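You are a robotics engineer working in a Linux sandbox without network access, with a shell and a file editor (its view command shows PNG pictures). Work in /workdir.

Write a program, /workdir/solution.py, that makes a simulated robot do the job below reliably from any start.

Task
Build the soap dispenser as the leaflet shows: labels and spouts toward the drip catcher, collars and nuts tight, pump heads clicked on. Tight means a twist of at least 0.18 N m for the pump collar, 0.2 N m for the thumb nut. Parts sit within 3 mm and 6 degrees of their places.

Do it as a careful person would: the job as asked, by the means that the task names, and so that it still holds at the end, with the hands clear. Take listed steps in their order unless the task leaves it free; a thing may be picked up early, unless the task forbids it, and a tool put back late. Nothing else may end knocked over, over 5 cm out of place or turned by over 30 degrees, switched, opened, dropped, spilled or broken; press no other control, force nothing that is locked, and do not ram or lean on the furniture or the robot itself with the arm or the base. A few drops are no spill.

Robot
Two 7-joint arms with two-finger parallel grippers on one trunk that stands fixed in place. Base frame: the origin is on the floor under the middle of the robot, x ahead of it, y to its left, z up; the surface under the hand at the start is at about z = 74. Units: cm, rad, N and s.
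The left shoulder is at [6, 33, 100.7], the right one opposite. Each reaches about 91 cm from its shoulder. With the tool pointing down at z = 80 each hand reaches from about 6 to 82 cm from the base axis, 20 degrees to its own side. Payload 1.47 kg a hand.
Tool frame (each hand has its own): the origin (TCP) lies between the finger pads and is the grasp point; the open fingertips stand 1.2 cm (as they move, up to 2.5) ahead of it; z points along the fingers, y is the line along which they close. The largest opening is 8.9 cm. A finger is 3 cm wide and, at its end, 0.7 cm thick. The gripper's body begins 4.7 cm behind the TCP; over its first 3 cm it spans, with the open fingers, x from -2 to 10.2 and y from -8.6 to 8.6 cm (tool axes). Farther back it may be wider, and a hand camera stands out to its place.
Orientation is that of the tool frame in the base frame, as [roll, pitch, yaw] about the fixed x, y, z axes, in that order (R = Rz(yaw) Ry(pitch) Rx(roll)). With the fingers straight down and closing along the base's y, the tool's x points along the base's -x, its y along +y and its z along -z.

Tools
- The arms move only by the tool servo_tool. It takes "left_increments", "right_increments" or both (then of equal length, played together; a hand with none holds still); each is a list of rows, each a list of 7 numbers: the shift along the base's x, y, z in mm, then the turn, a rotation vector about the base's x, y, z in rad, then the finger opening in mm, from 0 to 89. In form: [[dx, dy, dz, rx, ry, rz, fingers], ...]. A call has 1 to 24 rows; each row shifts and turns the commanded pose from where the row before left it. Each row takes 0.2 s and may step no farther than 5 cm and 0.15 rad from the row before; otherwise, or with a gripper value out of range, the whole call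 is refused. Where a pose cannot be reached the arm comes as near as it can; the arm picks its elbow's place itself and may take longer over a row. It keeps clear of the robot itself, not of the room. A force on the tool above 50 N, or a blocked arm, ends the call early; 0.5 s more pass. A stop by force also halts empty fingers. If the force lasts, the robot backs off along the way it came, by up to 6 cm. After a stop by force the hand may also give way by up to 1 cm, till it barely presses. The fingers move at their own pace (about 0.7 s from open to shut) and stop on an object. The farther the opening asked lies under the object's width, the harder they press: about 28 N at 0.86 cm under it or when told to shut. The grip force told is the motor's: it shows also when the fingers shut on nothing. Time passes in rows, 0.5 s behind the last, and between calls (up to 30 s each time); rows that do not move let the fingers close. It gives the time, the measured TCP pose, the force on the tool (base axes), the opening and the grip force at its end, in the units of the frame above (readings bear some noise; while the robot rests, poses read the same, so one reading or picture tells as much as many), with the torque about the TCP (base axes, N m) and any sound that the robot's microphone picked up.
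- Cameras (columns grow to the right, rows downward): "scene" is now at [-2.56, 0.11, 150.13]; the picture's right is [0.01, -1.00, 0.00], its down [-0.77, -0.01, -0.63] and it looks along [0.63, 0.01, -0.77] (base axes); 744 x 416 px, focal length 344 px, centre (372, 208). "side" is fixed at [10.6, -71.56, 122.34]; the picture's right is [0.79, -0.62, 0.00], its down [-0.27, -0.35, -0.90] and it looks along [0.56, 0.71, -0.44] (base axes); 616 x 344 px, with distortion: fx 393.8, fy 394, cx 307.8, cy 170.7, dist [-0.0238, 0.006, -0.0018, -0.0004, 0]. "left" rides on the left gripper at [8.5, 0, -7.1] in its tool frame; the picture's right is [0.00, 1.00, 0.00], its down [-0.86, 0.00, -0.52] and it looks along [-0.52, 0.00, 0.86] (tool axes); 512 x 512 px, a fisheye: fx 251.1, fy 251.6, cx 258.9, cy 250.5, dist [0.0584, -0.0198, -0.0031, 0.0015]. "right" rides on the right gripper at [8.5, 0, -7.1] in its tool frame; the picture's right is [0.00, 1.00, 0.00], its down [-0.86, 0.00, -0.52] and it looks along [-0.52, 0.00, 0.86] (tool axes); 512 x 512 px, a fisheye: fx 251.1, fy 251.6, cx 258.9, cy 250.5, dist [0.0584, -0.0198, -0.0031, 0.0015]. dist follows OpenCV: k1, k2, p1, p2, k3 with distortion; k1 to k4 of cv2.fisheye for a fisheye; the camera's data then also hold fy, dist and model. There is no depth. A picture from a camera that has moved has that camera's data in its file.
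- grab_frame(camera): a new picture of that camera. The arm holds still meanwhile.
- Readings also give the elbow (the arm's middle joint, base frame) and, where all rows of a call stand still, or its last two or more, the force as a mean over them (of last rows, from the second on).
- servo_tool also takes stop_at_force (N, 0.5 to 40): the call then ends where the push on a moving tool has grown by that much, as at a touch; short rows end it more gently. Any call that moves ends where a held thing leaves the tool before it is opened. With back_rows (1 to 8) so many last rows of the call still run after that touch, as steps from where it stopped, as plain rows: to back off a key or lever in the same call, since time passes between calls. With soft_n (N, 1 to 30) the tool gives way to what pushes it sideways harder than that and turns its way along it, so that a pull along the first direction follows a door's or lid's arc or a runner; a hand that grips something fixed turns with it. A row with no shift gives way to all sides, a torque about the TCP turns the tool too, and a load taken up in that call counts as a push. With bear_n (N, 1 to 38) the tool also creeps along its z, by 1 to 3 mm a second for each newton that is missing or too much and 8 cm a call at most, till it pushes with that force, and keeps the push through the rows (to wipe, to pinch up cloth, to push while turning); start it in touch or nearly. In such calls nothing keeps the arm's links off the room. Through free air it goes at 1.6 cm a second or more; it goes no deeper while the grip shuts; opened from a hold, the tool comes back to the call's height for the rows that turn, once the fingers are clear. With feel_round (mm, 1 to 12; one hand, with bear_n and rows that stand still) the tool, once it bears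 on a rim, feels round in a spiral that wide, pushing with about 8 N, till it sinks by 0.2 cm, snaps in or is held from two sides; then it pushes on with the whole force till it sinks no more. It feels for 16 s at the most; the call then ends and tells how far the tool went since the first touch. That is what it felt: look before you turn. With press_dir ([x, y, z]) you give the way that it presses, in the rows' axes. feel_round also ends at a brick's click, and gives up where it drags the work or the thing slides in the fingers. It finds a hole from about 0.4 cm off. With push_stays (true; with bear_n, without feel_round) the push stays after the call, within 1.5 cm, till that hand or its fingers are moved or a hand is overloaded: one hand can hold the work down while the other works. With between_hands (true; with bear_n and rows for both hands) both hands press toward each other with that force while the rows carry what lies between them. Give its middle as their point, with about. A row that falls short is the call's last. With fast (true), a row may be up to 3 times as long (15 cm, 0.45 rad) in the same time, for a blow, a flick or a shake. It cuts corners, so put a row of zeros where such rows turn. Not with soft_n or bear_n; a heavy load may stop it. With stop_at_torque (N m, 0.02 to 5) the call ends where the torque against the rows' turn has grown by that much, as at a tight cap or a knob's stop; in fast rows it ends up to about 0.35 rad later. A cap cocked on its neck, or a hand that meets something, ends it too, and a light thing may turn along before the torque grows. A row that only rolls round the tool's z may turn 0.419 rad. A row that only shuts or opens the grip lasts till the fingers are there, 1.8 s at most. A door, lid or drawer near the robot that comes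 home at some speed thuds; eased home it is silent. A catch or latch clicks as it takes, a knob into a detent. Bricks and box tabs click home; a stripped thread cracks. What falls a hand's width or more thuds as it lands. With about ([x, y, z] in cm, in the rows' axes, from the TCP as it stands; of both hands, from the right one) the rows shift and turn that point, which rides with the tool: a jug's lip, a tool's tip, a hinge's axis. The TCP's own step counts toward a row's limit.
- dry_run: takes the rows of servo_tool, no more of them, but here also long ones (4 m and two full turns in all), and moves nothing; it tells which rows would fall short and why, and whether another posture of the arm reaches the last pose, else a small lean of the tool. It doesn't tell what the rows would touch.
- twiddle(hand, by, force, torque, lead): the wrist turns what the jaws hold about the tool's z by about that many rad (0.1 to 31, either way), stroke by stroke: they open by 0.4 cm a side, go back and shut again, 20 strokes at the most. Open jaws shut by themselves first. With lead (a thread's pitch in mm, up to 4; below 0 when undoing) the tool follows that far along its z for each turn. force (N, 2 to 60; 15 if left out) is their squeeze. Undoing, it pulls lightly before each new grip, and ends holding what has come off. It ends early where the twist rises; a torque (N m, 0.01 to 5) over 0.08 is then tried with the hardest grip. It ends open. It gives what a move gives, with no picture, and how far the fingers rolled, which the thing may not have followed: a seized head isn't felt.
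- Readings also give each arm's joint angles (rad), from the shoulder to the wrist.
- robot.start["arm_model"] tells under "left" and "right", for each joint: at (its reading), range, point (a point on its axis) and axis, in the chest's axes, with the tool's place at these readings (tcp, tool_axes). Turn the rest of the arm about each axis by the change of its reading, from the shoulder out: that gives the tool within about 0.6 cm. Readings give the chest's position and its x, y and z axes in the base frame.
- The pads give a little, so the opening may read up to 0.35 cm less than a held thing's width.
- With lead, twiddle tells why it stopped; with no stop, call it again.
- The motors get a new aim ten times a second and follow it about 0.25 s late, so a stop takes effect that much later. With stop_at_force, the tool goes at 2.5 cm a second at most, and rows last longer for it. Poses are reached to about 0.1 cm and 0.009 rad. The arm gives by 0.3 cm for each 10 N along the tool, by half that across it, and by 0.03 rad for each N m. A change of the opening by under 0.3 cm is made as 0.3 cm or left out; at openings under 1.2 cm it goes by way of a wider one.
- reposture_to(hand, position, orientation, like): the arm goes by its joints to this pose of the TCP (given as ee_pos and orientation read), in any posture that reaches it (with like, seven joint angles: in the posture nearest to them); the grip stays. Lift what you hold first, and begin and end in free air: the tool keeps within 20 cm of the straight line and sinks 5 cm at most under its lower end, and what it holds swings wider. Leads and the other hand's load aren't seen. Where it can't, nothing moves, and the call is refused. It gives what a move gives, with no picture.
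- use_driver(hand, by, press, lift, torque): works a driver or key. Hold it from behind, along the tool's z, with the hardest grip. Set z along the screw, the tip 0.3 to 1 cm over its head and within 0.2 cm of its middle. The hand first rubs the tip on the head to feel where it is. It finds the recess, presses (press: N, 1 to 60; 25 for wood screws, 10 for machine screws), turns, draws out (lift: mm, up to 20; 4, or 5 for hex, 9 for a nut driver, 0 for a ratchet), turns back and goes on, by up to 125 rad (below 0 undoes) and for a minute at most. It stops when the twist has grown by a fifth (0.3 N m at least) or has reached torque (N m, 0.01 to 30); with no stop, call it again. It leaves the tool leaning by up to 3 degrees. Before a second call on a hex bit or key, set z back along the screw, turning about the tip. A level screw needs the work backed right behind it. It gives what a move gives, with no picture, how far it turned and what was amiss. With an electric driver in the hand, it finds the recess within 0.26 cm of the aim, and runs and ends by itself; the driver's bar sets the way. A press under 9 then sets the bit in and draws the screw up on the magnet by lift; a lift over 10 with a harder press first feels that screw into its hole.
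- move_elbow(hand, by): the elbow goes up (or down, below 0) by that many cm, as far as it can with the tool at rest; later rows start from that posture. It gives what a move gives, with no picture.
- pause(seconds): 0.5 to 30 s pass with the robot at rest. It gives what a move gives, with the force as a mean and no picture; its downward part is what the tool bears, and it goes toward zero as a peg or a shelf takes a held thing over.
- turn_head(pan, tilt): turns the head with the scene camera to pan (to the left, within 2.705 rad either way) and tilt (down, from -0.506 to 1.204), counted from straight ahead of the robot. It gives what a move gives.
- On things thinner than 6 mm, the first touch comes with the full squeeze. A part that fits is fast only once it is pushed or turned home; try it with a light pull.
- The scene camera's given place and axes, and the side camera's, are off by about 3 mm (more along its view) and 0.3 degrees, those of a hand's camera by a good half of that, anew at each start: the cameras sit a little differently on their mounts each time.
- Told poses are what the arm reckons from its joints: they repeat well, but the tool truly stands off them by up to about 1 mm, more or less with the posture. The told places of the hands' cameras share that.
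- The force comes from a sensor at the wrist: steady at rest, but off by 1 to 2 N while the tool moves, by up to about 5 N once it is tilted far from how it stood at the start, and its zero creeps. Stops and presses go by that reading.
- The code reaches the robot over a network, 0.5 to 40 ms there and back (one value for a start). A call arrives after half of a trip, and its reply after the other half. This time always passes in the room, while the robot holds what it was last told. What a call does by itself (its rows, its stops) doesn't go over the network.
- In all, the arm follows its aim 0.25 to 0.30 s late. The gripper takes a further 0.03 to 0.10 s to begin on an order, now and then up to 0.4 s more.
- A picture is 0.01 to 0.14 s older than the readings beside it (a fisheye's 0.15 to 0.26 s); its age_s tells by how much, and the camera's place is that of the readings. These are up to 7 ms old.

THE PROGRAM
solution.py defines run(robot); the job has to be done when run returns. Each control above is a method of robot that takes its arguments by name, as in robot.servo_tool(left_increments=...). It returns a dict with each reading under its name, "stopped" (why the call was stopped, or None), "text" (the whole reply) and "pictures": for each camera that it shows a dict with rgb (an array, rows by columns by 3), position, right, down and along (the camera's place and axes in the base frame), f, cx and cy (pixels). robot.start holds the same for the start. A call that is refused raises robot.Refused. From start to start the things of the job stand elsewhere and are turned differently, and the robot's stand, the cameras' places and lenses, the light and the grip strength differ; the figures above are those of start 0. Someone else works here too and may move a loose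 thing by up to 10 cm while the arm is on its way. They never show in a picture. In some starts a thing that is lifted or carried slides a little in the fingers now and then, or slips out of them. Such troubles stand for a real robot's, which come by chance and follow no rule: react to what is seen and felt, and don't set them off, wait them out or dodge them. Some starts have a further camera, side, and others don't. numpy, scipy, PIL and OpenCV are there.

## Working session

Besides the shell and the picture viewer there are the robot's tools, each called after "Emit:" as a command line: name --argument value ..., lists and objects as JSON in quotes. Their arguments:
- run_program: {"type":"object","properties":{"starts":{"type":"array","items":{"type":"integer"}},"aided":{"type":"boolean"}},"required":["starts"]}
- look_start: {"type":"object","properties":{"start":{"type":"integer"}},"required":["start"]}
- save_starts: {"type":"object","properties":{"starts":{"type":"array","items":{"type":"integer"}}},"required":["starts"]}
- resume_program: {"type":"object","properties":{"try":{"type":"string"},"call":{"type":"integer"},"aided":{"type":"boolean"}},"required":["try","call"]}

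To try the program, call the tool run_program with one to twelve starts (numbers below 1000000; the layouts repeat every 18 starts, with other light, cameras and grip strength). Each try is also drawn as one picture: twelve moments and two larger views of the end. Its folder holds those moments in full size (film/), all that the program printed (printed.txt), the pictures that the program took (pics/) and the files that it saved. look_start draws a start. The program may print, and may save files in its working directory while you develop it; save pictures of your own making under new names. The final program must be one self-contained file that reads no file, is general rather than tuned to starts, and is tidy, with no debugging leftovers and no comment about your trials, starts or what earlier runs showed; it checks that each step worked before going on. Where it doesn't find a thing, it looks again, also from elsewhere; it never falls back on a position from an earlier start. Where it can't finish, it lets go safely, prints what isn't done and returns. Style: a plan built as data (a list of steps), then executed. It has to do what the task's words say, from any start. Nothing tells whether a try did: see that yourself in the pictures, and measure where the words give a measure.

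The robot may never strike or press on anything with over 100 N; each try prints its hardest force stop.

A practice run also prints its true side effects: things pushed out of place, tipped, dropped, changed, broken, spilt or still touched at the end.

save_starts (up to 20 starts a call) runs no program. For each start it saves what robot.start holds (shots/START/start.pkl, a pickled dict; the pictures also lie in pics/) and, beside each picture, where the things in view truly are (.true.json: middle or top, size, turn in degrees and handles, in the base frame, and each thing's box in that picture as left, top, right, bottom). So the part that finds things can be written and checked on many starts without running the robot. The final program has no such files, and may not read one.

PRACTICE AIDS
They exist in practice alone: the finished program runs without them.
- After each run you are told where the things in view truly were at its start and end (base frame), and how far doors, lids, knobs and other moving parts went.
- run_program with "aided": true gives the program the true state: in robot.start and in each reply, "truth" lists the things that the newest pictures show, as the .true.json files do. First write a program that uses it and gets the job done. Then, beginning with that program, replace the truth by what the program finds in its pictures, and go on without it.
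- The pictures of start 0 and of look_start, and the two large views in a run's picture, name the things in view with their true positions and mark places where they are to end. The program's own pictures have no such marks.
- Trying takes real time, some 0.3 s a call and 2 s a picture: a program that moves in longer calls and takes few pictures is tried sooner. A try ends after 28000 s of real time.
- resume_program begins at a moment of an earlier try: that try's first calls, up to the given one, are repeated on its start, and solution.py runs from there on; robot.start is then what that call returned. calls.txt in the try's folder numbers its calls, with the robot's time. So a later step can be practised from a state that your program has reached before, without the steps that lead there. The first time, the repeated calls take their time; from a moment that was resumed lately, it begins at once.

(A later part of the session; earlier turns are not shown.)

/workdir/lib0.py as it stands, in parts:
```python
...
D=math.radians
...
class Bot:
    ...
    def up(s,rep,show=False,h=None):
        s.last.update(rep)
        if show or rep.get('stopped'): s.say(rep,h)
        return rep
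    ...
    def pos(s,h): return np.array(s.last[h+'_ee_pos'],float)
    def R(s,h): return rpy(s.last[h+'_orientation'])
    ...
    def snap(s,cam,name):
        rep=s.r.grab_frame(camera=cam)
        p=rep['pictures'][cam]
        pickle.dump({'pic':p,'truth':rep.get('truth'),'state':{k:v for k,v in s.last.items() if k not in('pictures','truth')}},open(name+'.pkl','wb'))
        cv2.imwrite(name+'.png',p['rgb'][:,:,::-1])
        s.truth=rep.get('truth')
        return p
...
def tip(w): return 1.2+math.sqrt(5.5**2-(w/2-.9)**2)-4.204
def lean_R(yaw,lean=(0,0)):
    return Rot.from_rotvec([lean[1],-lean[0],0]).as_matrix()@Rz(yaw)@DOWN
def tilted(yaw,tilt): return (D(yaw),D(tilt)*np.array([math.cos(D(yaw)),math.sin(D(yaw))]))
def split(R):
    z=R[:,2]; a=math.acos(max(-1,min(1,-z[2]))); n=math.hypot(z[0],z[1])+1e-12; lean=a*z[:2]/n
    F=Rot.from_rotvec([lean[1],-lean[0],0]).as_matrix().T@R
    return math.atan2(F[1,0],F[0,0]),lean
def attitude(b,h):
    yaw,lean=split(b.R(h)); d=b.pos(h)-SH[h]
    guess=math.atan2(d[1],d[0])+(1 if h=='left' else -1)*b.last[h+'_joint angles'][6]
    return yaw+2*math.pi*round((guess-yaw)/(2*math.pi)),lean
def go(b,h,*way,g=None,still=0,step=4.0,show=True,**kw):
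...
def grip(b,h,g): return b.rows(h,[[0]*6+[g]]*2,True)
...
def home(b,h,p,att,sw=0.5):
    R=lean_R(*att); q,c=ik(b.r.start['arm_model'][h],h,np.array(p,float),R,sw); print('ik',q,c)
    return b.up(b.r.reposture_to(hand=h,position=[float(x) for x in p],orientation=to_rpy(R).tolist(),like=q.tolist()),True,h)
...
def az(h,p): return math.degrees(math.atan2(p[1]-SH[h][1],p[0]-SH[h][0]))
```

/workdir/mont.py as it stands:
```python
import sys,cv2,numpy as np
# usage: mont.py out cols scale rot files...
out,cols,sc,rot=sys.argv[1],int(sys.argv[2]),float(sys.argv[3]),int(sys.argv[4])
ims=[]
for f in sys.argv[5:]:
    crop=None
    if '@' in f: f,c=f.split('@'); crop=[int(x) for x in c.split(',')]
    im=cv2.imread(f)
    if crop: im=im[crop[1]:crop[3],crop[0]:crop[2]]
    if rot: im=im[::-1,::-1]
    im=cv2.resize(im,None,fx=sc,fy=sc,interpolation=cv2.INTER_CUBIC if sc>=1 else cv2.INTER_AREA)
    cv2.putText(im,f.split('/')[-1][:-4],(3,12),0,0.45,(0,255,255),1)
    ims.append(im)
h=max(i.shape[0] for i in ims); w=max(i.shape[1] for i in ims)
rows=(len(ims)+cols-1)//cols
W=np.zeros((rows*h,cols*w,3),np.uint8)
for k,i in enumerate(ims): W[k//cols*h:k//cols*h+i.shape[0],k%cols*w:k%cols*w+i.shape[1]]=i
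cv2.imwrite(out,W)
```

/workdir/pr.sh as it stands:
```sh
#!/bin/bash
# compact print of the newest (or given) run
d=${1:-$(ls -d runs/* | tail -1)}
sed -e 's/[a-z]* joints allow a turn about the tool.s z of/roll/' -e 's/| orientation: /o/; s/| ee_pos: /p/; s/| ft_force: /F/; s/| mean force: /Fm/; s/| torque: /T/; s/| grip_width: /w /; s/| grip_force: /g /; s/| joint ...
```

```bash
cd /workdir; ./pr.sh | sed 's/the force on the tool changed.*got/force/' | cut -c1-260; cd $(ls -d runs/* | tail -1); python3 ../../mont.py ../../v/a.png 4 0.8 0 body*.png cond*.png sham*.png
```

```text
ik [-2.631  0.673  2.553  2.431 -0.418  0.968  0.149] 2.1123588510839433e-27
5.3 p[44.99,-39.99,103.95] o[-3.138,-0.354,-0.002] F[0.7,0.1,0.3] T[-0.01,0.12,0.0] w 8.87 g 0.1 q[-2.548,0.716,2.492,2.431,-0.489,0.988,0.204] sw 33
ik [-2.235  0.609  2.464  2.357 -0.553  0.989  0.501] 5.67783804379721e-28
9.8 p[47.96,29.99,104.0] o[-3.141,-0.349,0.003] F[-0.1,-0.7,0.4] T[0.09,0.02,0.03] w 8.87 g 0.2 q[-2.168,0.641,2.419,2.353,-0.604,1.016,0.543] sw 32
12.8 p[41.88,21.35,77.08] o[3.14,0.002,-1.103] F[-0.1,-0.3,0.3] T[0.03,-0.03,0.01] w 2.48 g 0.0 q[-0.902,0.297,1.147,2.559,-0.559,0.529,-0.38] sw 15
14.1 p[41.94,21.36,77.18] o[-3.138,0.002,-1.103] F[-0.2,0.5,3.1] Fm[-0.25,0.45,2.3] T[0.04,-0.11,0.0] w 0.31 g 25.1 q[-0.906,0.291,1.15,2.56,-0.559,0.527,-0.379] sw 15
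18.0 p[61.87,-0.01,79.32] o[3.136,-0.005,-1.573] F[0.1,-0.4,-0.4] T[0.07,0.01,0.0] w 0.28 g 25.2 q[-0.007,1.005,0.834,1.332,-0.754,1.131,-0.663] sw 39
   TRUE {'name': 'drip catcher','centre': [63.6,-0.1,76.9],'yaw': -90.0,'tilt': 6,'foot_top_z': [75.8,78.0]}
19.4 p[62.05,-0.08,78.46] o[3.138,-0.002,-1.571] F[0.1,0.3,1.1] T[0.06,-0.06,0.0] w 0.31 g 24.8 q[0.007,1.021,0.819,1.319,-0.757,1.122,-0.663] | stopped in row 1 (left hand): force sw 39
20.8 p[61.95,0.01,78.46] o[3.138,-0.002,-1.571] F[0.1,-0.1,0.0] Fm[0.08,-0.13,0.38] T[0.01,0.01,0.0] w 2.01 g 0.0 q[0.002,1.018,0.82,1.328,-0.757,1.119,-0.661] sw 39
22.2 p[61.99,0.01,91.94] o[3.136,-0.004,-1.571] F[-0.3,-0.4,0.1] T[0.06,-0.04,-0.01] w 2.01 g 0.1 q[0.021,0.857,0.878,1.183,-0.63,1.37,-0.737] sw 37
27.4 p[47.93,-1.39,86.09] o[-3.14,0.003,0.7] F[0.1,-0.1,0.4] T[0.01,0.0,0.01] w 4.99 g 0.0 q[0.136,0.429,0.614,1.885,-0.302,0.925,1.592] sw 14
28.7 p[47.94,-1.34,86.09] o[-3.14,0.002,0.701] F[0.0,-0.1,0.4] Fm[0.07,-0.22,0.31] T[0.03,0.0,-0.01] w 2.45 g 28.1 q[0.108,0.436,0.644,1.885,-0.321,0.929,1.604] sw 15
   TRUE {'name': 'body wash bottle','centre': [47.9,-1.4,79.5],'yaw': 5.0,'tilt': 0,'foot_top_z': [74.0,85.0]}
32.7 p[52.05,-12.08,88.5] o[3.14,0.001,-0.941] F[0.0,0.5,-2.3] Fm[-0.02,0.35,-2.56] T[-0.07,-0.01,0.0] w 2.45 g 28.3 q[0.257,0.843,0.822,1.288,-0.609,1.265,0.145] sw 34
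   TRUE {'name': 'body wash bottle','centre': [52.0,-12.0,81.9],'yaw': -90.0,'tilt': 0,'foot_top_z': [76.4,87.5]}
34.9 p[52.04,-12.01,86.08] o[3.14,0.001,-0.941] F[0.3,0.0,-1.7] T[0.02,0.01,0.0] w 2.45 g 28.4 q[0.257,0.862,0.801,1.323,-0.621,1.211,0.155] | stopped in row 1 (left hand): force sw 34
36.1 p[51.95,-11.97,86.07] o[3.14,0.001,-0.941] F[0.0,0.3,0.1] Fm[0.07,0.15,-0.16] T[-0.04,-0.02,0.0] w 5.05 g 0.0 q[0.253,0.859,0.803,1.33,-0.621,1.208,0.155] sw 34
37.6 p[51.99,-11.95,92.1] o[3.14,0.0,-0.941] F[0.1,-0.1,-0.3] Fm[-0.05,0.27,0.11] T[0.01,0.01,-0.01] w 5.05 g 0.0 q[0.271,0.799,0.82,1.239,-0.569,1.333,0.12] sw 33
   TRUE {'name': 'body wash bottle','centre': [52.0,-12.0,79.5],'yaw': -89.0,'tilt': 0,'foot_top_z': [74.0,85.0]}
41.0 p[71.17,22.72,86.09] o[-3.141,-0.138,-0.529] F[-0.2,-0.1,0.8] T[0.01,-0.02,0.01] w 5.05 g 0.0 q[-0.356,0.778,0.693,1.443,-0.51,0.972,-0.106] sw 27
42.4 p[71.17,22.73,86.09] o[-3.141,-0.138,-0.529] F[-0.1,0.1,0.6] Fm[-0.02,0.06,0.64] T[0.02,-0.02,0.02] w 2.48 g 27.9 q[-0.356,0.778,0.695,1.443,-0.51,0.972,-0.106] sw 27
   TRUE {'name': 'conditioner bottle','centre': [71.3,22.7,79.5],'yaw': 49.0,'tilt': 0,'foot_top_z': [74.0,85.0]}
45.0 p[54.92,20.04,88.65] o[-3.14,-0.141,-0.52] F[0.1,-0.1,-2.2] Fm[0.1,-0.22,-2.23] T[0.01,0.02,0.01] w 2.48 g 27.7 q[-0.689,0.225,0.963,2.164,-0.225,0.721,-0.112] sw 11
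   TRUE {'name': 'conditioner bottle','centre': [55.0,20.0,82.1],'yaw': 50.0,'tilt': 0,'foot_top_z': [76.6,87.6]}
46.7 p[54.93,20.05,86.99] o[-3.14,-0.14,-0.52] F[0.1,-0.5,-2.1] T[0.06,0.01,0.01] w 2.48 g 28.4 q[-0.682,0.272,0.955,2.178,-0.293,0.688,-0.065] | stopped in row 1 (left hand): force sw 13
47.9 p[54.95,20.05,86.99] o[-3.14,-0.141,-0.52] F[0.0,-0.5,0.5] Fm[-0.12,-0.47,0.04] T[0.08,-0.01,0.01] w 4.96 g 0.0 q[-0.682,0.272,0.955,2.178,-0.293,0.686,-0.063] sw 13
49.5 p[54.92,19.99,92.95] o[-3.14,-0.141,-0.52] F[0.7,-0.1,0.4] Fm[0.13,0.06,0.64] T[0.0,0.1,0.0] w 4.96 g 0.1 q[-0.764,0.129,1.038,2.112,-0.105,0.831,-0.194] sw 7
   TRUE {'name': 'conditioner bottle','centre': [53.9,20.1,80.0],'yaw': 51.0,'tilt': 10,'foot_top_z': [74.0,86.1]}
54.3 p[55.03,20.01,87.38] o[-3.129,-0.005,1.402] F[-11.4,3.9,28.3] T[0.31,0.92,0.06] w 5.42 g 11.3 q[-0.394,0.312,0.702,2.009,-0.257,0.922,1.843] sw 12
55.3 p[55.55,19.9,88.24] o[3.138,-0.009,1.398] F[-2.4,-0.5,8.7] Fm[-12.78,4.16,32.89] T[-0.02,-0.01,0.0] w 0.0 g 11.5 q[-0.394,0.3,0.703,1.998,-0.253,0.923,1.838] | stops so far: 1,the hardest at 50 N | stopped in row 1 (left hand): the force on the tool passe
   TRUE {'name': 'conditioner bottle','centre': [55.1,19.7,80.2],'yaw': 52.0,'tilt': 7,'foot_top_z': [74.3,86.2]}
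56.3 p[55.53,20.0,90.12] o[3.14,-0.007,1.257] F[0.3,-0.1,0.3] T[0.0,0.03,0.0] w 0.0 g 0.2 q[-0.417,0.271,0.726,1.977,-0.225,0.969,1.676] | stops so far: 1,the hardest at 50 N | stopped in row 3 (left hand): the held thing left the tool; the commanded pose is n
   TRUE {'name': 'conditioner bottle','centre': [54.6,19.7,80.1],'yaw': 52.0,'tilt': 11,'foot_top_z': [73.9,86.2]}
58.0 p[55.3,20.02,88.1] o[3.14,-0.007,1.257] F[0.3,-0.1,0.6] T[0.03,0.01,0.0] w 0.0 g 0.0 q[-0.4,0.293,0.705,2.011,-0.248,0.918,1.693] | stops so far: 1,the hardest at 50 N | stopped in row 2 (left hand): force sw 11
59.4 p[55.29,20.02,88.11] o[3.137,-0.009,1.257] F[-0.4,0.4,-0.1] Fm[-0.01,0.24,0.64] T[-0.06,-0.06,0.0] w 4.99 g 0.1 q[-0.401,0.291,0.707,2.014,-0.248,0.913,1.693] | stops so far: 1,the hardest at 50 N sw 11
61.0 p[55.26,19.98,94.12] o[3.137,-0.009,1.257] F[0.0,-0.2,0.0] Fm[-0.2,0.05,0.31] T[0.03,0.0,0.0] w 4.99 g 0.1 q[-0.415,0.199,0.724,1.93,-0.161,1.061,1.632] | stops so far: 1,the hardest at 50 N sw 8
   TRUE {'name': 'conditioner bottle','centre': [54.5,20.0,80.1],'yaw': 54.0,'tilt': 11,'foot_top_z': [73.9,86.2]}
65.0 p[54.81,20.13,86.31] o[-3.137,-0.346,-0.436] F[-0.2,-0.6,0.9] T[0.07,0.0,0.06] w 4.99 g 0.1 q[-0.588,0.14,0.822,2.389,-0.103,0.319,-0.131] | stops so far: 1,the hardest at 50 N sw 6
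66.7 p[54.81,20.11,86.38] o[-3.14,-0.345,-0.436] F[-1.3,-0.3,3.3] Fm[-1.02,-0.37,3.03] T[0.03,0.02,0.02] w 4.09 g 27.6 q[-0.593,0.14,0.827,2.388,-0.093,0.323,-0.141] | stops so far: 1,the hardest at 50 N sw 6
   TRUE {'name': 'conditioner bottle','centre': [54.4,19.9,80.1],'yaw': 54.0,'tilt': 11,'foot_top_z': [73.9,86.2]}
70.7 p[69.71,0.1,89.95] o[3.14,-0.351,-0.435] F[0.1,-0.3,-1.6] Fm[0.19,-0.3,-2.0] T[0.05,0.05,0.02] w 4.09 g 28.0 q[0.009,0.792,0.681,1.372,-0.654,0.824,0.393] | stops so far: 1,the hardest at 50 N sw 27
   TRUE {'name': 'conditioner bottle','centre': [69.3,-0.1,83.6],'yaw': 54.0,'tilt': 11,'foot_top_z': [77.5,89.7]}
72.0 p[69.68,0.03,89.49] o[3.14,-0.351,-0.435] F[0.0,-0.5,-1.8] T[0.06,0.01,0.04] w 4.09 g 26.7 q[0.014,0.798,0.672,1.374,-0.654,0.817,0.393] | stops so far: 1,the hardest at 50 N | stopped in row 1 (left hand): force sw 27
73.2 p[69.67,0.12,89.52] o[3.14,-0.351,-0.435] F[0.3,-0.1,0.7] Fm[0.16,-0.38,0.19] T[0.01,0.06,0.0] w 5.05 g 0.1 q[0.012,0.794,0.672,1.377,-0.653,0.815,0.393] | stops so far: 1,the hardest at 50 N sw 27
74.8 p[69.66,0.09,95.56] o[3.14,-0.351,-0.435] F[-0.2,-0.6,0.9] Fm[-0.25,-0.49,0.86] T[0.07,0.01,0.05] w 5.05 g 0.0 q[0.016,0.737,0.702,1.295,-0.592,0.939,0.344] | stops so far: 1,the hardest at 50 N sw 27
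   TRUE {'name': 'conditioner bottle','centre': [69.8,0.1,82.7],'yaw': 60.0,'tilt': 0,'foot_top_z': [77.2,88.2]}
77.0 p[79.4,10.63,86.35] o[3.141,-0.615,-0.3] F[-0.2,-0.9,1.1] T[0.11,0.06,0.12] w 5.05 g 0.1 q[-0.091,0.883,0.506,1.389,-0.789,0.403,0.476] | stops so far: 1,the hardest at 50 N sw 22
78.1 p[79.41,10.66,86.34] o[3.141,-0.615,-0.3] F[0.3,-0.2,1.1] Fm[-0.07,-0.59,1.16] T[0.06,0.09,0.11] w 2.48 g 27.6 q[-0.091,0.883,0.504,1.391,-0.789,0.401,0.478] | stops so far: 1,the hardest at 50 N sw 22
   TRUE {'name': 'shampoo bottle','centre': [80.2,10.4,79.5],'yaw': 24.0,'tilt': 0,'foot_top_z': [74.0,85.0]}
82.2 p[54.23,22.26,88.98] o[-3.137,-0.604,-0.3] F[-0.3,-1.1,-1.8] Fm[-0.13,-0.93,-2.08] T[0.12,0.04,0.12] w 2.48 g 28.3 q[-0.527,-0.019,0.855,2.562,0.71,-0.016,-0.679] | stops so far: 1,the hardest at 50 N sw -1
   TRUE {'name': 'shampoo bottle','centre': [54.9,22.0,82.1],'yaw': 24.0,'tilt': 1,'foot_top_z': [76.6,87.7]}
83.9 p[54.27,22.22,87.29] o[-3.136,-0.606,-0.298] F[-0.1,-0.4,-1.4] T[0.05,0.1,0.05] w 2.48 g 28.3 q[-0.51,0.058,0.846,2.573,0.677,-0.098,-0.67] | stops so far: 1,the hardest at 50 N | stopped in row 1 (left hand): force sw 3
85.3 p[54.25,22.23,87.28] o[-3.136,-0.606,-0.298] F[-0.5,-0.5,0.9] Fm[-0.25,-0.48,0.42] T[0.05,0.01,0.07] w 4.96 g 0.0 q[-0.51,0.058,0.845,2.573,0.675,-0.098,-0.668] | stops so far: 1,the hardest at 50 N sw 3
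86.9 p[54.22,22.18,93.27] o[-3.136,-0.606,-0.298] F[-0.6,-1.0,0.6] Fm[-0.71,-0.87,0.83] T[0.1,-0.02,0.12] w 4.96 g 0.1 q[-0.517,-0.18,0.813,2.532,0.723,0.164,-0.651] | stops so far: 1,the hardest at 50 N sw -8
   TRUE {'name': 'shampoo bottle','centre': [53.5,21.5,79.9],'yaw': 23.0,'tilt': 14,'foot_top_z': [74.0,85.9]}
90.5 p[55.0,21.97,86.11] o[3.14,-0.004,1.049] F[0.2,0.3,3.7] T[0.09,0.05,0.0] w 4.96 g 1.4 q[-0.679,0.398,0.965,2.053,-0.424,0.897,1.571] | stops so far: 1,the hardest at 50 N sw 19
91.8 p[54.97,21.94,86.07] o[3.138,-0.002,1.047] F[-0.3,0.1,0.1] Fm[-0.2,0.39,1.94] T[-0.02,-0.05,0.0] w 0.0 g 22.4 q[-0.679,0.398,0.967,2.054,-0.421,0.894,1.567] | stops so far: 1,the hardest at 50 N sw 19
   TRUE {'name': 'shampoo bottle','centre': [52.1,20.6,79.5],'yaw': -12.0,'tilt': 0,'foot_top_z': [74.0,85.0]}
96.4 p[70.02,6.97,89.75] o[-3.138,0.003,-0.943] F[0.0,0.2,-0.1] Fm[-0.07,0.16,-0.04] T[-0.04,0.0,-0.01] w 0.0 g 21.8 q[0.007,1.105,0.986,0.827,-0.846,1.515,-0.272] | stops so far: 1,the hardest at 50 N sw 50
   TRUE {'name': 'shampoo bottle','centre': [52.1,20.6,79.5],'yaw': -12.0,'tilt': 0,'foot_top_z': [74.0,85.0]}
98.3 p[69.99,7.02,86.66] o[-3.138,0.003,-0.941] F[-0.3,0.7,0.6] T[-0.1,-0.06,0.01] w 0.0 g 22.1 q[-0.024,1.121,0.972,0.908,-0.852,1.442,-0.25] | stops so far: 1,the hardest at 50 N sw 49
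99.7 p[69.98,7.01,86.64] o[-3.138,0.003,-0.943] F[0.0,0.6,0.3] Fm[-0.21,0.49,0.23] T[-0.09,-0.02,0.01] w 4.99 g 0.1 q[-0.024,1.121,0.972,0.908,-0.852,1.442,-0.25] | stops so far: 1,the hardest at 50 N sw 49
101.2 p[69.91,7.01,92.68] o[-3.138,0.003,-0.941] F[0.1,0.5,0.2] Fm[-0.19,0.46,0.48] T[-0.08,0.01,0.0] w 4.99 g 0.1 q[0.051,1.079,0.96,0.745,-0.81,1.578,-0.302] | stops so far: 1,the hardest at 50 N sw 48
   TRUE {'name': 'shampoo bottle','centre': [52.1,20.6,79.5],'yaw': -12.0,'tilt': 0,'foot_top_z': [74.0,85.0]}
104.7 p[48.17,34.99,104.0] o[3.141,-0.351,-0.002] F[-0.1,-0.7,0.2] T[0.07,-0.01,0.05] w 4.99 g 0.1 q[-2.066,0.798,2.272,2.332,-0.763,1.114,0.534] | stops so far: 1,the hardest at 50 N sw 46
108.2 p[51.77,-12.07,86.23] o[3.136,-0.262,0.349] F[0.0,0.1,0.5] T[-0.02,0.02,-0.01] w 4.99 g 0.1 q[-2.004,-0.15,2.443,2.321,0.147,0.449,-0.014] | stops so far: 1,the hardest at 50 N sw -6
109.6 p[51.79,-12.07,86.18] o[3.138,-0.263,0.347] F[-0.2,-0.3,0.4] Fm[0.12,-0.13,0.48] T[-0.02,-0.01,-0.01] w 2.48 g 28.1 q[-2.004,-0.152,2.443,2.323,0.15,0.443,-0.017] | stops so far: 1,the hardest at 50 N sw -6
   TRUE {'name': 'body wash bottle','centre': [52.0,-12.0,79.5],'yaw': -89.0,'tilt': 0,'foot_top_z': [74.0,85.0]}
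112.2 p[69.77,-7.04,89.95] o[-3.14,-0.265,0.349] F[0.2,0.0,-2.3] Fm[0.22,0.12,-2.4] T[0.0,0.05,0.0] w 2.48 g 27.7 q[-2.351,-0.695,2.594,1.436,0.442,0.859,-0.206] | stops so far: 1,the hardest at 50 N sw -20
   TRUE {'name': 'body wash bottle','centre': [70.0,-6.9,83.3],'yaw': -89.0,'tilt': 0,'foot_top_z': [77.8,88.8]}
114.4 p[69.85,-7.08,87.37] o[-3.14,-0.258,0.349] F[0.2,-0.1,-1.7] T[-0.05,-0.05,0.0] w 2.48 g 28.3 q[-2.351,-0.733,2.595,1.449,0.473,0.82,-0.225] | stops so far: 1,the hardest at 50 N | stopped in row 1 (right hand): force sw -21
115.8 p[69.85,-7.07,87.37] o[-3.14,-0.258,0.349] F[0.2,-0.1,0.2] Fm[0.15,-0.03,0.0] T[0.01,0.04,0.0] w 4.96 g 0.1 q[-2.351,-0.735,2.595,1.449,0.473,0.82,-0.225] | stops so far: 1,the hardest at 50 N sw -21
117.4 p[69.79,-7.03,93.37] o[-3.14,-0.258,0.349] F[0.2,0.4,0.3] Fm[0.09,0.02,0.37] T[-0.05,0.04,-0.02] w 4.96 g 0.2 q[-2.327,-0.677,2.536,1.377,0.447,0.953,-0.201] | stops so far: 1,the hardest at 50 N sw -22
   TRUE {'name': 'body wash bottle','centre': [70.0,-6.9,80.7],'yaw': -89.0,'tilt': 0,'foot_top_z': [75.2,86.2]}
```

View /workdir/v/a.png

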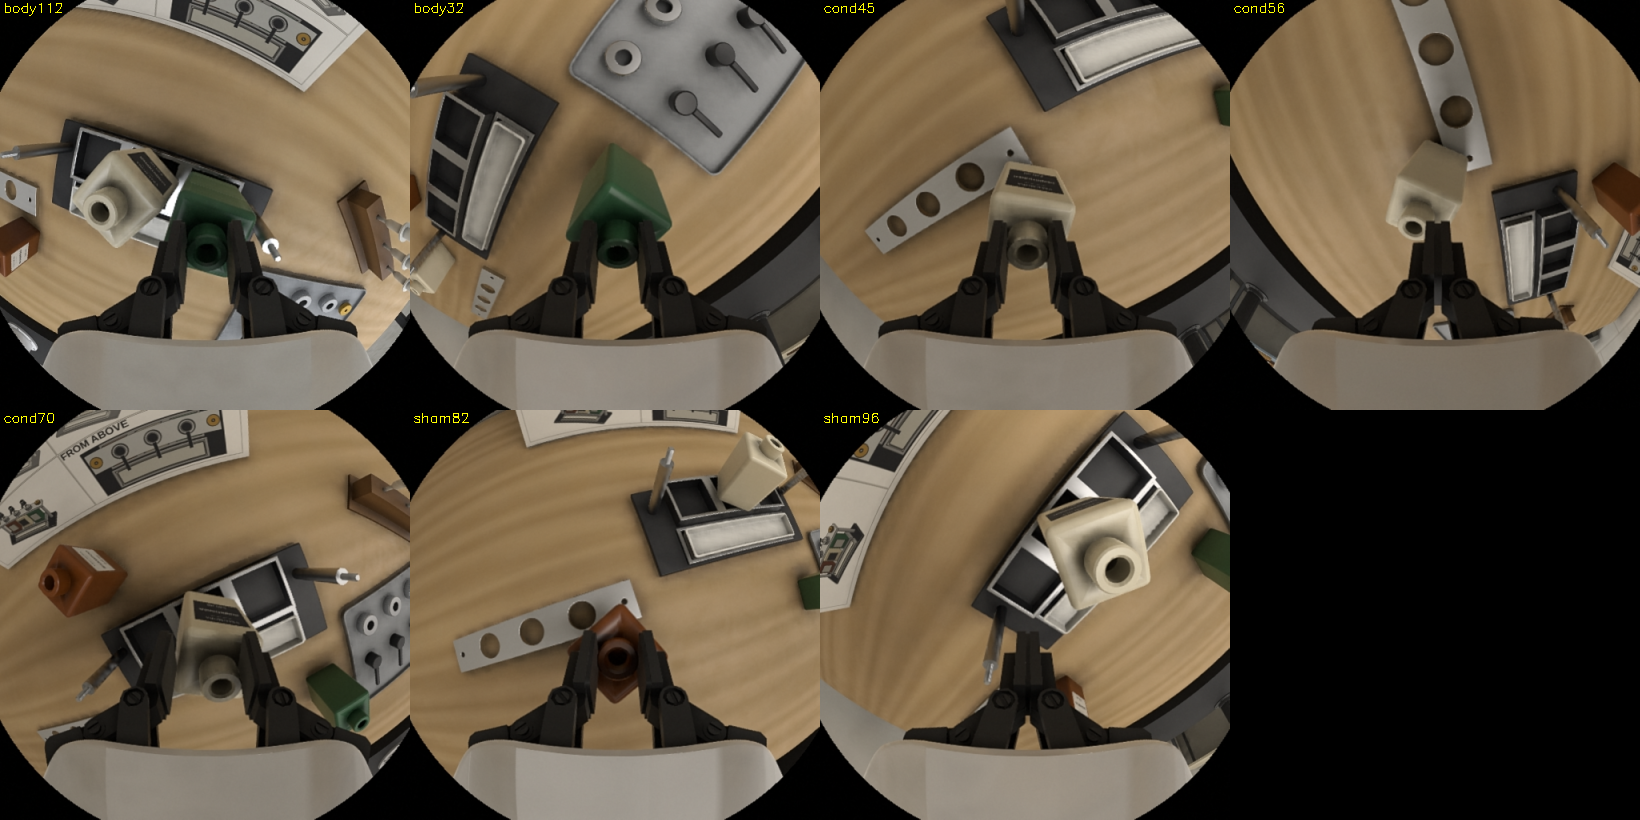

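```bash
cd /workdir; cat >> lib0.py <<'E'
def _say(s,rep,h):
    o='left' if h=='right' else 'right'; L=s.last
    skip=(o,'chest','head',h+'_',h+' joints allow','clock','stops so far')
    f=lambda v:','.join(f'{x:g}' for x in v)
    yaw,lean=split(s.R(h))
    print(f"{L['clock']} {h[0]} p {f(L[h+'_ee_pos'])} yaw {math.degrees(yaw):.1f} lean {f(np.degrees(lean).round(1))} F {f(L[h+'_ft_force'])} T {f(L[h+'_torque'])} w {L[h+'_grip_width']} g {L[h+'_grip_force']}",
       ' | '.join(l.replace('the force on the tool changed by as much as was asked; the commanded pose now lies on the row\'s line, as far along as the tool got','force') for l in rep['text'].split('\n') if not l.startswith(skip)))
Bot.say=_say
def tr(b,name,cam='scene',near=None):
    rep=b.r.grab_frame(camera=cam); T=[t for t in rep['truth'] if name in t['name']]
    if near is not None: T=sorted(T,key=lambda t:np.hypot(t['centre'][0]-near[0],t['centre'][1]-near[1]))[:1]
    for t in T: print('   TRUE',t['name'],t['centre'],t['yaw'],t['tilt'],t['foot_top_z'])
    return T
def tcp(xy,z,yaw,tilt,w=2.5,s=None):
    Rm=lean_R(*tilted(yaw,tilt)); s=-0.75*min(1,tilt/25) if s is None else s
    return np.array([*xy,z])-Rm@np.array([s,0,tip(w)])
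E
cat lib0.py > solution.py; cat >> solution.py <<'E'
def run(robot):
    b=Bot(robot); L,R='left','right'
    home(b,R,[45,-40,104],tilted(0,20))
    home(b,L,[48,30,104],tilted(0,20))
    a=D(-63); c=np.array([43.5,22.2]); n=np.array([math.sin(a),-math.cos(a)])
    w=c+1.88*n; q=dict(show=False)
    go(b,L,([*w,82],tilted(-63,0)),([*w,74.5+2.5],),g=25,still=1,**q)
    grip(b,L,0)
    go(b,L,([*w,90],),([70-6.1-1.88,0,90],tilted(-90,0)),([70-6.1-1.88,0,79.5],),still=1,**q)
    go(b,L,([70-6.1-1.88,0,77],),stop_at_force=5)
    go(b,L,g=20,still=3,**q)
    go(b,L,([70-6.1-1.88,0,92],),**q)
    def pick(h,xy,yaw,tilt,name):
        p=tcp(xy,83.5+0.7*math.sin(D(tilt)),yaw,tilt)
        go(b,h,([*b.pos(h)[:2],92],),(p+[0,0,6],tilted(yaw,tilt)),(p,),g=50,still=1,**q)
        go(b,h,g=0,still=3,**q); return p
    def put(h,xy,yaw,tilt,name,z=1.2,high=5):
        p=tcp(xy,83.5+0.7*math.sin(D(tilt)),yaw,tilt)+[0,0,z]
        go(b,h,(b.pos(h)+[0,0,high],),(np.r_[p[:2],b.pos(h)[2]+high],tilted(yaw,tilt)),(p+[0,0,2.6],),still=3,**q)
        if z: b.snap(h,name[:4]+str(int(b.last['clock'])))
        go(b,h,(p-[0,0,0.5],),stop_at_force=6)
        go(b,h,g=50,still=3,**q); go(b,h,(b.pos(h)+[0,0,6],),still=3,**q); tr(b,name,h)
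    S=(48,10)
    pick(L,(47.8,-1.3),40,0,'body')
    put(L,(52,-12),-54,0,'body',0,3)
    pick(L,(71.3,22.7),-30,8,'cond')
    put(L,S,-30,8,'cond',0,3)
    pick(L,S,80,0,'cond')
    put(L,S,-59,0,'cond',0,2)
    pick(L,S,-25,20,'cond')
    put(L,(70,0),-25,20,'cond',1.2,4)
    pick(L,(80.2,10.4),-17,35,'sham')
    put(L,S,-17,35,'sham',0,14)
    pick(L,S,60,0,'sham')
    put(L,(70,7),-54,0,'sham',1.2,4)
    go(b,L,([48,35,104],tilted(0,20)),**q)
    pick(R,(52,-12),20,15,'body')
    put(R,(70,-7),20,15,'body',1.2,4)
    for k,(xy,y) in enumerate([((76.1,-29.1),7),((73.0,-33.7),0),((69.9,-38.2),-7)]):
        t=28; y0=az(R,xy); y1=az(R,(70,y))
        p=tcp(xy,85.0,y0,t,1.4)
        go(b,R,([*b.pos(R)[:2],95],),(p+[0,0,6],tilted(y0,t)),g=35,still=3,**q); b.snap(R,f'tube{k}a')
        go(b,R,(p,),still=3,**q);  b.snap(R,f'tube{k}b')
        grip(b,R,0)
        go(b,R,(p+[0,0,12.5],),still=3); b.snap(R,f'tube{k}c'); tr(b,'tube',R,xy)
        p=tcp((70,y),85.0,y1,t,1.4)
        go(b,R,(p+[0,0,12.5],tilted(y1,t)),still=3); b.snap(R,f'tube{k}d'); tr(b,'tube',R,(70,y))
        go(b,R,(p+[0,0,1],),stop_at_force=4); tr(b,'tube',R,(70,y))
        go(b,R,g=35,still=3,**q); go(b,R,(b.pos(R)+[0,0,6],),still=3,**q); b.snap(R,f'tube{k}e'); tr(b,'tube',R,(70,y))
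E

```

```text
(no output)
```

Emit:
run_program --starts '[0]' --aided true

```text
start 0: the program ran to its end; ended at 182 s after 112 calls; force stops 0; side effects: none; picture: runs/006_start0/film.png
truly, at the start (base frame, cm): shampoo bottle middle [80.2, 10.4, 79.5], turned 24.0 degrees; pump tube middle [76.1, -29.1, 81.3], turned 56.0 degrees; conditioner bottle middle [71.3, 22.7, 79.5], turned 49.0 degrees; pump tube middle [73.0, -33.7, 81.3], turned 56.0 degrees; body wash bottle middle [47.8, -1.3, 79.5], turned 4.0 degrees; pump tube middle [69.9, -38.2, 81.3], turned 56.0 degrees; lock bar middle [59.1, 32.4, 74.4], turned -90.0 degrees; drip catcher middle [43.5, 22.2, 74.8], turned -63.0 degrees; pump collar middle [58.3, -21.5, 75.2], turned 92.0 degrees; pump head middle [49.3, -21.9, 75.4], turned -88.0 degrees; pump collar middle [58.6, -27.9, 75.2], turned 92.0 degrees; pump head middle [49.6, -28.3, 75.4], turned -88.0 degrees; pump collar middle [58.8, -34.3, 75.2], turned 92.0 degrees; pump head middle [49.8, -34.7, 75.4], turned -88.0 degrees; thumb nut middle [58.0, -40.0, 75.1], turned 92.0 degrees; thumb nut middle [50.0, -40.4, 75.1], turned 92.0 degrees
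truly, at the end (base frame, cm): shampoo bottle middle [70.0, 7.1, 80.7], turned -90.0 degrees; pump tube middle [70.0, 7.1, 83.4], turned 84.0 degrees; conditioner bottle middle [70.0, 0.0, 80.7], turned -90.0 degrees; pump tube middle [70.0, 0.0, 83.4], turned 83.0 degrees; body wash bottle middle [70.0, -7.0, 80.7], turned -89.0 degrees; pump tube middle [70.0, -6.9, 83.4], turned 83.0 degrees; lock bar middle [59.1, 32.4, 74.4], turned -90.0 degrees; drip catcher middle [63.8, -0.1, 76.0], turned -90.0 degrees; pump collar middle [58.3, -21.5, 75.2], turned 92.0 degrees; pump head middle [49.3, -21.9, 75.4], turned -88.0 degrees; pump collar middle [58.6, -27.9, 75.2], turned 92.0 degrees; pump head middle [49.6, -28.3, 75.4], turned -88.0 degrees; pump collar middle [58.8, -34.3, 75.2], turned 92.0 degrees; pump head middle [49.8, -34.7, 75.4], turned -88.0 degrees; thumb nut middle [58.0, -40.0, 75.1], turned 92.0 degrees; thumb nut middle [50.0, -40.4, 75.1], turned 92.0 degrees
 p 47.27,10.17,86.46 yaw -16.9 lean 33.6,-10.2 F -0.2,-0.9,-1.8 T 0.1,0.07,0.1 w 2.48 g 28.1 stopped in row 1 (left hand): force
   TRUE shampoo bottle [48.0, 9.9, 79.5] 24.0 0 [74.0, 85.0]
104.6 l p 70.06,6.98,87.24 yaw -54.1 lean 0.1,0.3 F 0.4,0.1,-1.9 T -0.08,0.01,0 w 2.48 g 27.5 stopped in row 1 (left hand): force
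   TRUE shampoo bottle [70.0, 7.1, 80.7] -90.0 0 [75.2, 86.2]
120.1 r p 69.81,-7.07,87.31 yaw 20.0 lean 13.7,5 F 0.4,-0.3,-1.3 T 0.03,0.01,0 w 2.48 g 28.0 stopped in row 1 (right hand): force
   TRUE body wash bottle [70.0, -7.0, 80.7] -89.0 0 [75.2, 86.2]
128.9 r p 75.57,-29.11,87.61 yaw 3.2 lean 28,1.5 F 0.8,0,0.4 T 0,0.11,0 w 1.4 g 27.8 
130.9 r p 75.63,-29.17,100.07 yaw 3.2 lean 28,1.6 F 0.5,-0.2,0 T 0.03,0.07,0.01 w 1.4 g 28.1 
   TRUE pump tube [76.2, -29.1, 93.8] 56.0 1 [87.0, 100.6]
134.1 r p 69.52,6.77,100.03 yaw 31.6 lean 24,14.8 F 0.4,0.1,0.5 T -0.04,0.08,0 w 1.4 g 28.4 
   TRUE pump tube [70.0, 7.1, 93.8] 84.0 1 [87.0, 100.6]
139.3 r p 69.59,6.8,89.69 yaw 31.6 lean 24,14.8 F 0.4,0.1,1.2 T -0.05,0.09,0 w 1.4 g 28.2 stopped in row 3 (right hand): force
   TRUE pump tube [70.0, 7.1, 83.5] 84.0 1 [76.7, 90.2]
   TRUE pump tube [70.0, 7.1, 83.4] 84.0 0 [76.7, 90.2]
148.9 r p 72.48,-33.72,87.54 yaw -0.3 lean 27.9,-0.1 F 0.9,0,0.3 T 0.01,0.14,0 w 1.36 g 28.0 
150.9 r p 72.5,-33.69,100.09 yaw -0.4 lean 27.9,-0.1 F 0.7,0,-0.1 T 0,0.1,-0.01 w 1.36 g 27.8 
   TRUE pump tube [73.0, -33.6, 93.9] 56.0 0 [87.1, 100.7]
153.9 r p 69.57,-0.18,100.03 yaw 27.4 lean 24.8,12.8 F 0.5,0,0.5 T -0.01,0.1,0.01 w 1.36 g 27.4 
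   TRUE pump tube [70.0, 0.1, 93.9] 83.0 1 [87.1, 100.6]
159.1 r p 69.58,-0.29,89.64 yaw 27.3 lean 25,12.9 F -0.3,-0.1,0.9 T -0.04,0.08,0 w 1.36 g 27.8 stopped in row 3 (right hand): force
   TRUE pump tube [70.0, 0.0, 83.5] 83.0 0 [76.7, 90.2]
   TRUE pump tube [70.0, 0.0, 83.4] 83.0 0 [76.7, 90.2]
168.6 r p 69.4,-38.19,87.54 yaw -4.7 lean 27.8,-2.3 F 0.8,0,0.2 T 0.02,0.1,0 w 1.4 g 27.9 
170.5 r p 69.44,-38.14,100.06 yaw -4.7 lean 27.8,-2.3 F 0.7,-0.2,-0.1 T 0.03,0.09,0.01 w 1.4 g 27.8 
   TRUE pump tube [70.0, -38.1, 93.9] 56.0 0 [87.1, 100.6]
173.3 r p 69.53,-7.18,100.1 yaw 21.9 lean 26.1,10.5 F 0.4,-0.1,0.3 T 0,0.07,0.01 w 1.4 g 27.8 
   TRUE pump tube [70.0, -6.9, 93.9] 83.0 0 [87.2, 100.7]
178.6 r p 69.53,-7.16,89.61 yaw 22.4 lean 25.9,10.7 F 0.3,0.2,1.3 T -0.05,0.11,0 w 1.4 g 28.4 stopped in row 3 (right hand): force
   TRUE pump tube [70.0, -6.9, 83.5] 83.0 1 [76.7, 90.2]
   TRUE pump tube [70.0, -6.9, 83.4] 83.0 0 [76.7, 90.2]
```

```bash
cd /workdir; d=$(ls -d runs/* | tail -1); head -32 $d/printed.txt | cut -c1-160; tail -1 $d/calls.txt; cd $d; python3 ../../mont.py ../../v/a.png 5 1.4 0 $(for f in tube0?.png tube2?.png; do echo $f@130,170,390,430; done)
```

```text
ik [-2.631  0.673  2.553  2.431 -0.418  0.968  0.149] 2.1123588510839433e-27
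5.4 r p 44.96,-40.01,104 yaw -0.1 lean 20,0.1 F 0.3,0.1,0.2 T -0.02,0.06,0 w 8.87 g 0.1 
ik [-2.235  0.609  2.464  2.357 -0.553  0.989  0.501] 5.67783804379721e-28
9.8 l p 47.97,29.96,104.03 yaw 0.2 lean 20.1,0.2 F -0.2,-0.7,0.2 T 0.08,-0.02,0.04 w 8.87 g 0.2 
14.1 l p 41.94,21.37,77.1 yaw -63.2 lean 0.1,0 F -0.3,0.5,3.6 T 0.04,-0.11,0.01 w 0.31 g 24.9 
19.5 l p 62.02,0,78.4 yaw -89.8 lean -0.3,0.1 F 0,-0.1,1 T 0.08,-0.08,0 w 0.31 g 24.9 stopped in row 1 (left hand): force
35.2 l p 52.02,-12.01,86.01 yaw -53.6 lean -0.2,-0 F 0,0,-1.5 T 0.04,-0.06,0 w 2.45 g 28.2 stopped in row 1 (left hand): force
   TRUE body wash bottle [52.0, -12.1, 79.5] -89.0 0 [74.0, 85.0]
47.9 l p 47.96,10.08,86.12 yaw -30.2 lean 6.9,-4.1 F 0.1,-0.3,-2.2 T 0.04,0.02,0.01 w 2.48 g 27.9 stopped in row 1 (left hand): force
   TRUE conditioner bottle [48.1, 10.0, 79.5] 49.0 0 [74.0, 85.0]
64.2 l p 48.03,9.94,86.07 yaw -59.3 lean 0.2,0.4 F -0.1,0.2,-2.2 T -0.08,0,0.01 w 2.39 g 28.1 stopped in row 1 (left hand): force
   TRUE conditioner bottle [48.0, 10.1, 79.5] -90.0 0 [74.0, 85.0]
76.3 l p 69.75,0.1,87.48 yaw -25.0 lean 18.1,-8.5 F 0.1,0.2,-1 T 0.03,0.01,0 w 2.45 g 27.7 stopped in row 1 (left hand): force
   TRUE conditioner bottle [70.0, 0.0, 80.7] -90.0 0 [75.2, 86.2]
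89.7 l p 47.27,10.17,86.46 yaw -16.9 lean 33.6,-10.2 F -0.2,-0.9,-1.8 T 0.1,0.07,0.1 w 2.48 g 28.1 stopped in row 1 (left hand): force
   TRUE shampoo bottle [48.0, 9.9, 79.5] 24.0 0 [74.0, 85.0]
104.6 l p 70.06,6.98,87.24 yaw -54.1 lean 0.1,0.3 F 0.4,0.1,-1.9 T -0.08,0.01,0 w 2.48 g 27.5 stopped in row 1 (left hand): force
   TRUE shampoo bottle [70.0, 7.1, 80.7] -90.0 0 [75.2, 86.2]
120.1 r p 69.81,-7.07,87.31 yaw 20.0 lean 13.7,5 F 0.4,-0.3,-1.3 T 0.03,0.01,0 w 2.48 g 28.0 stopped in row 1 (right hand): force
   TRUE body wash bottle [70.0, -7.0, 80.7] -89.0 0 [75.2, 86.2]
128.9 r p 75.57,-29.11,87.61 yaw 3.2 lean 28,1.5 F 0.8,0,0.4 T 0,0.11,0 w 1.4 g 27.8 
130.9 r p 75.63,-29.17,100.07 yaw 3.2 lean 28,1.6 F 0.5,-0.2,0 T 0.03,0.07,0.01 w 1.4 g 28.1 
   TRUE pump tube [76.2, -29.1, 93.8] 56.0 1 [87.0, 100.6]
134.1 r p 69.52,6.77,100.03 yaw 31.6 lean 24,14.8 F 0.4,0.1,0.5 T -0.04,0.08,0 w 1.4 g 28.4 
   TRUE pump tube [70.0, 7.1, 93.8] 84.0 1 [87.0, 100.6]
139.3 r p 69.59,6.8,89.69 yaw 31.6 lean 24,14.8 F 0.4,0.1,1.2 T -0.05,0.09,0 w 1.4 g 28.2 stopped in row 3 (right hand): force
   TRUE pump tube [70.0, 7.1, 83.5] 84.0 1 [76.7, 90.2]
   TRUE pump tube [70.0, 7.1, 83.4] 84.0 0 [76.7, 90.2]
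148.9 r p 72.48,-33.72,87.54 yaw -0.3 lean 27.9,-0.1 F 0.9,0,0.3 T 0.01,0.14,0 w 1.36 g 28.0 
150.9 r p 72.5,-33.69,100.09 yaw -0.4 lean 27.9,-0.1 F 0.7,0,-0.1 T 0,0.1,-0.01 w 1.36 g 27.8 
   TRUE pump tube [73.0, -33.6, 93.9] 56.0 0 [87.1, 100.7]
153.9 r p 69.57,-0.18,100.03 yaw 27.4 lean 24.8,12.8 F 0.5,0,0.5 T -0.01,0.1,0.01 w 1.36 g 27.4 
112 181.8 s grab_frame
```

View /workdir/v/a.png

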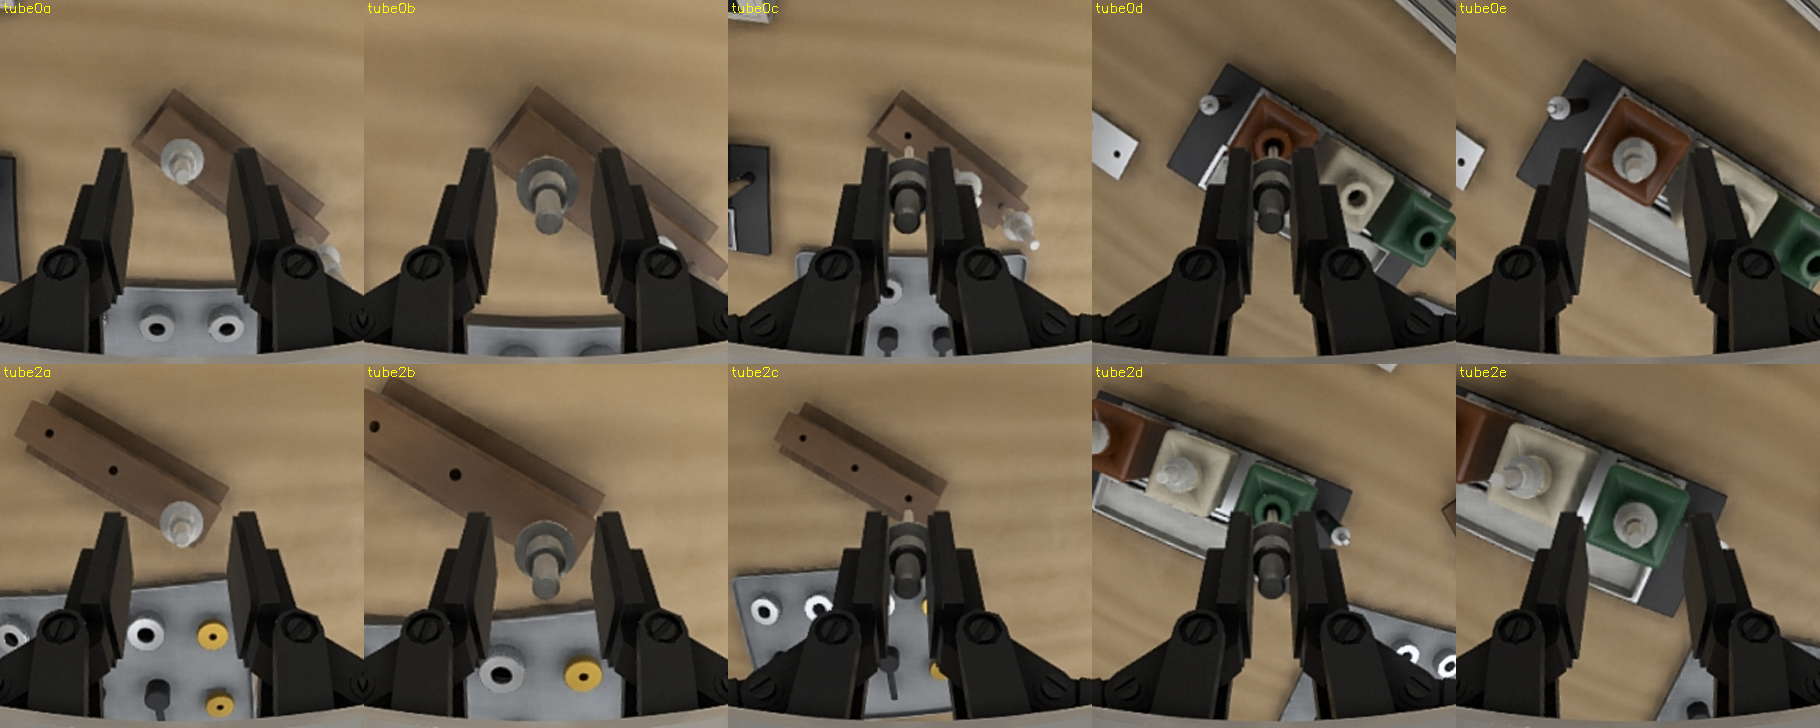

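```bash
cd /workdir; cat lib0.py > solution.py; cat >> solution.py <<'E'
def run(robot):
    b=Bot(robot); L,R='left','right'; q=dict(show=False)
    def tw(h,**k): return b.up(robot.twiddle(hand=h,**k),True,h)
    for k,(xy,y,t) in enumerate([((58.8,-34.3),-7,0),((58.6,-27.9),0,9),((58.3,-21.5),7,18)]):
        y0=0; y1=az(R,(70,y)); zz=74.7+0.9*math.sin(D(t))
        p=tcp(xy,zz,y0,t,3.2)
        go(b,R,([*b.pos(R)[:2]-[3,0],95],),([*p[:2],95],tilted(y0,t)),(p+[0,0,4],),g=45,still=3,**q); b.snap(R,f'col{k}a')
        go(b,R,(p,),still=3,**q);  b.snap(R,f'col{k}b')
        grip(b,R,0)
        p=tcp((70,y),zz,y1,t,3.2)+[0,0,86.2-74.4]
        go(b,R,(b.pos(R)+[0,0,17],),(p+[0,0,4.8],tilted(y1,t)),still=3); b.snap(R,f'col{k}c'); tr(b,'collar',R,(70,y))
        go(b,R,(p+[0,0,-1.5],),stop_at_force=5); b.snap(R,f'col{k}d'); tr(b,'collar',R,(70,y))
        h=R
        if k:
            go(b,R,g=45,still=3,**q); go(b,R,(b.pos(R)+[0,0,5],),still=3,**q); b.snap(R,f'col{k}e'); T=tr(b,'collar',R,(70,y))[0]
            if k==2: go(b,R,([45,-40,100],tilted(0,20)),**q); h=L
            a=az(h,(70,y)); t=2.5 if k==1 else 0
            p=np.array([70,y,T['foot_top_z'][0]+0.9])-lean_R(*tilted(a,t))@[0,0,tip(3.2)-0.6]
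            go(b,h,(p+[0,0,4],tilted(a,t+4)),(p,tilted(a,t)),g=45,still=2)
        tw(h,by=3,lead=3,torque=0.25); tr(b,'collar',h,(70,y))
        tw(h,by=25,lead=3,torque=0.25); tr(b,'collar',h,(70,y)); b.snap(h,f'col{k}f')
        go(b,h,(b.pos(h)+[0,0,5],(attitude(b,h)[0],tilted(az(h,(70,y)),8)[1])),still=3); b.snap(h,f'col{k}g')
E

```

```text
(no output)
```

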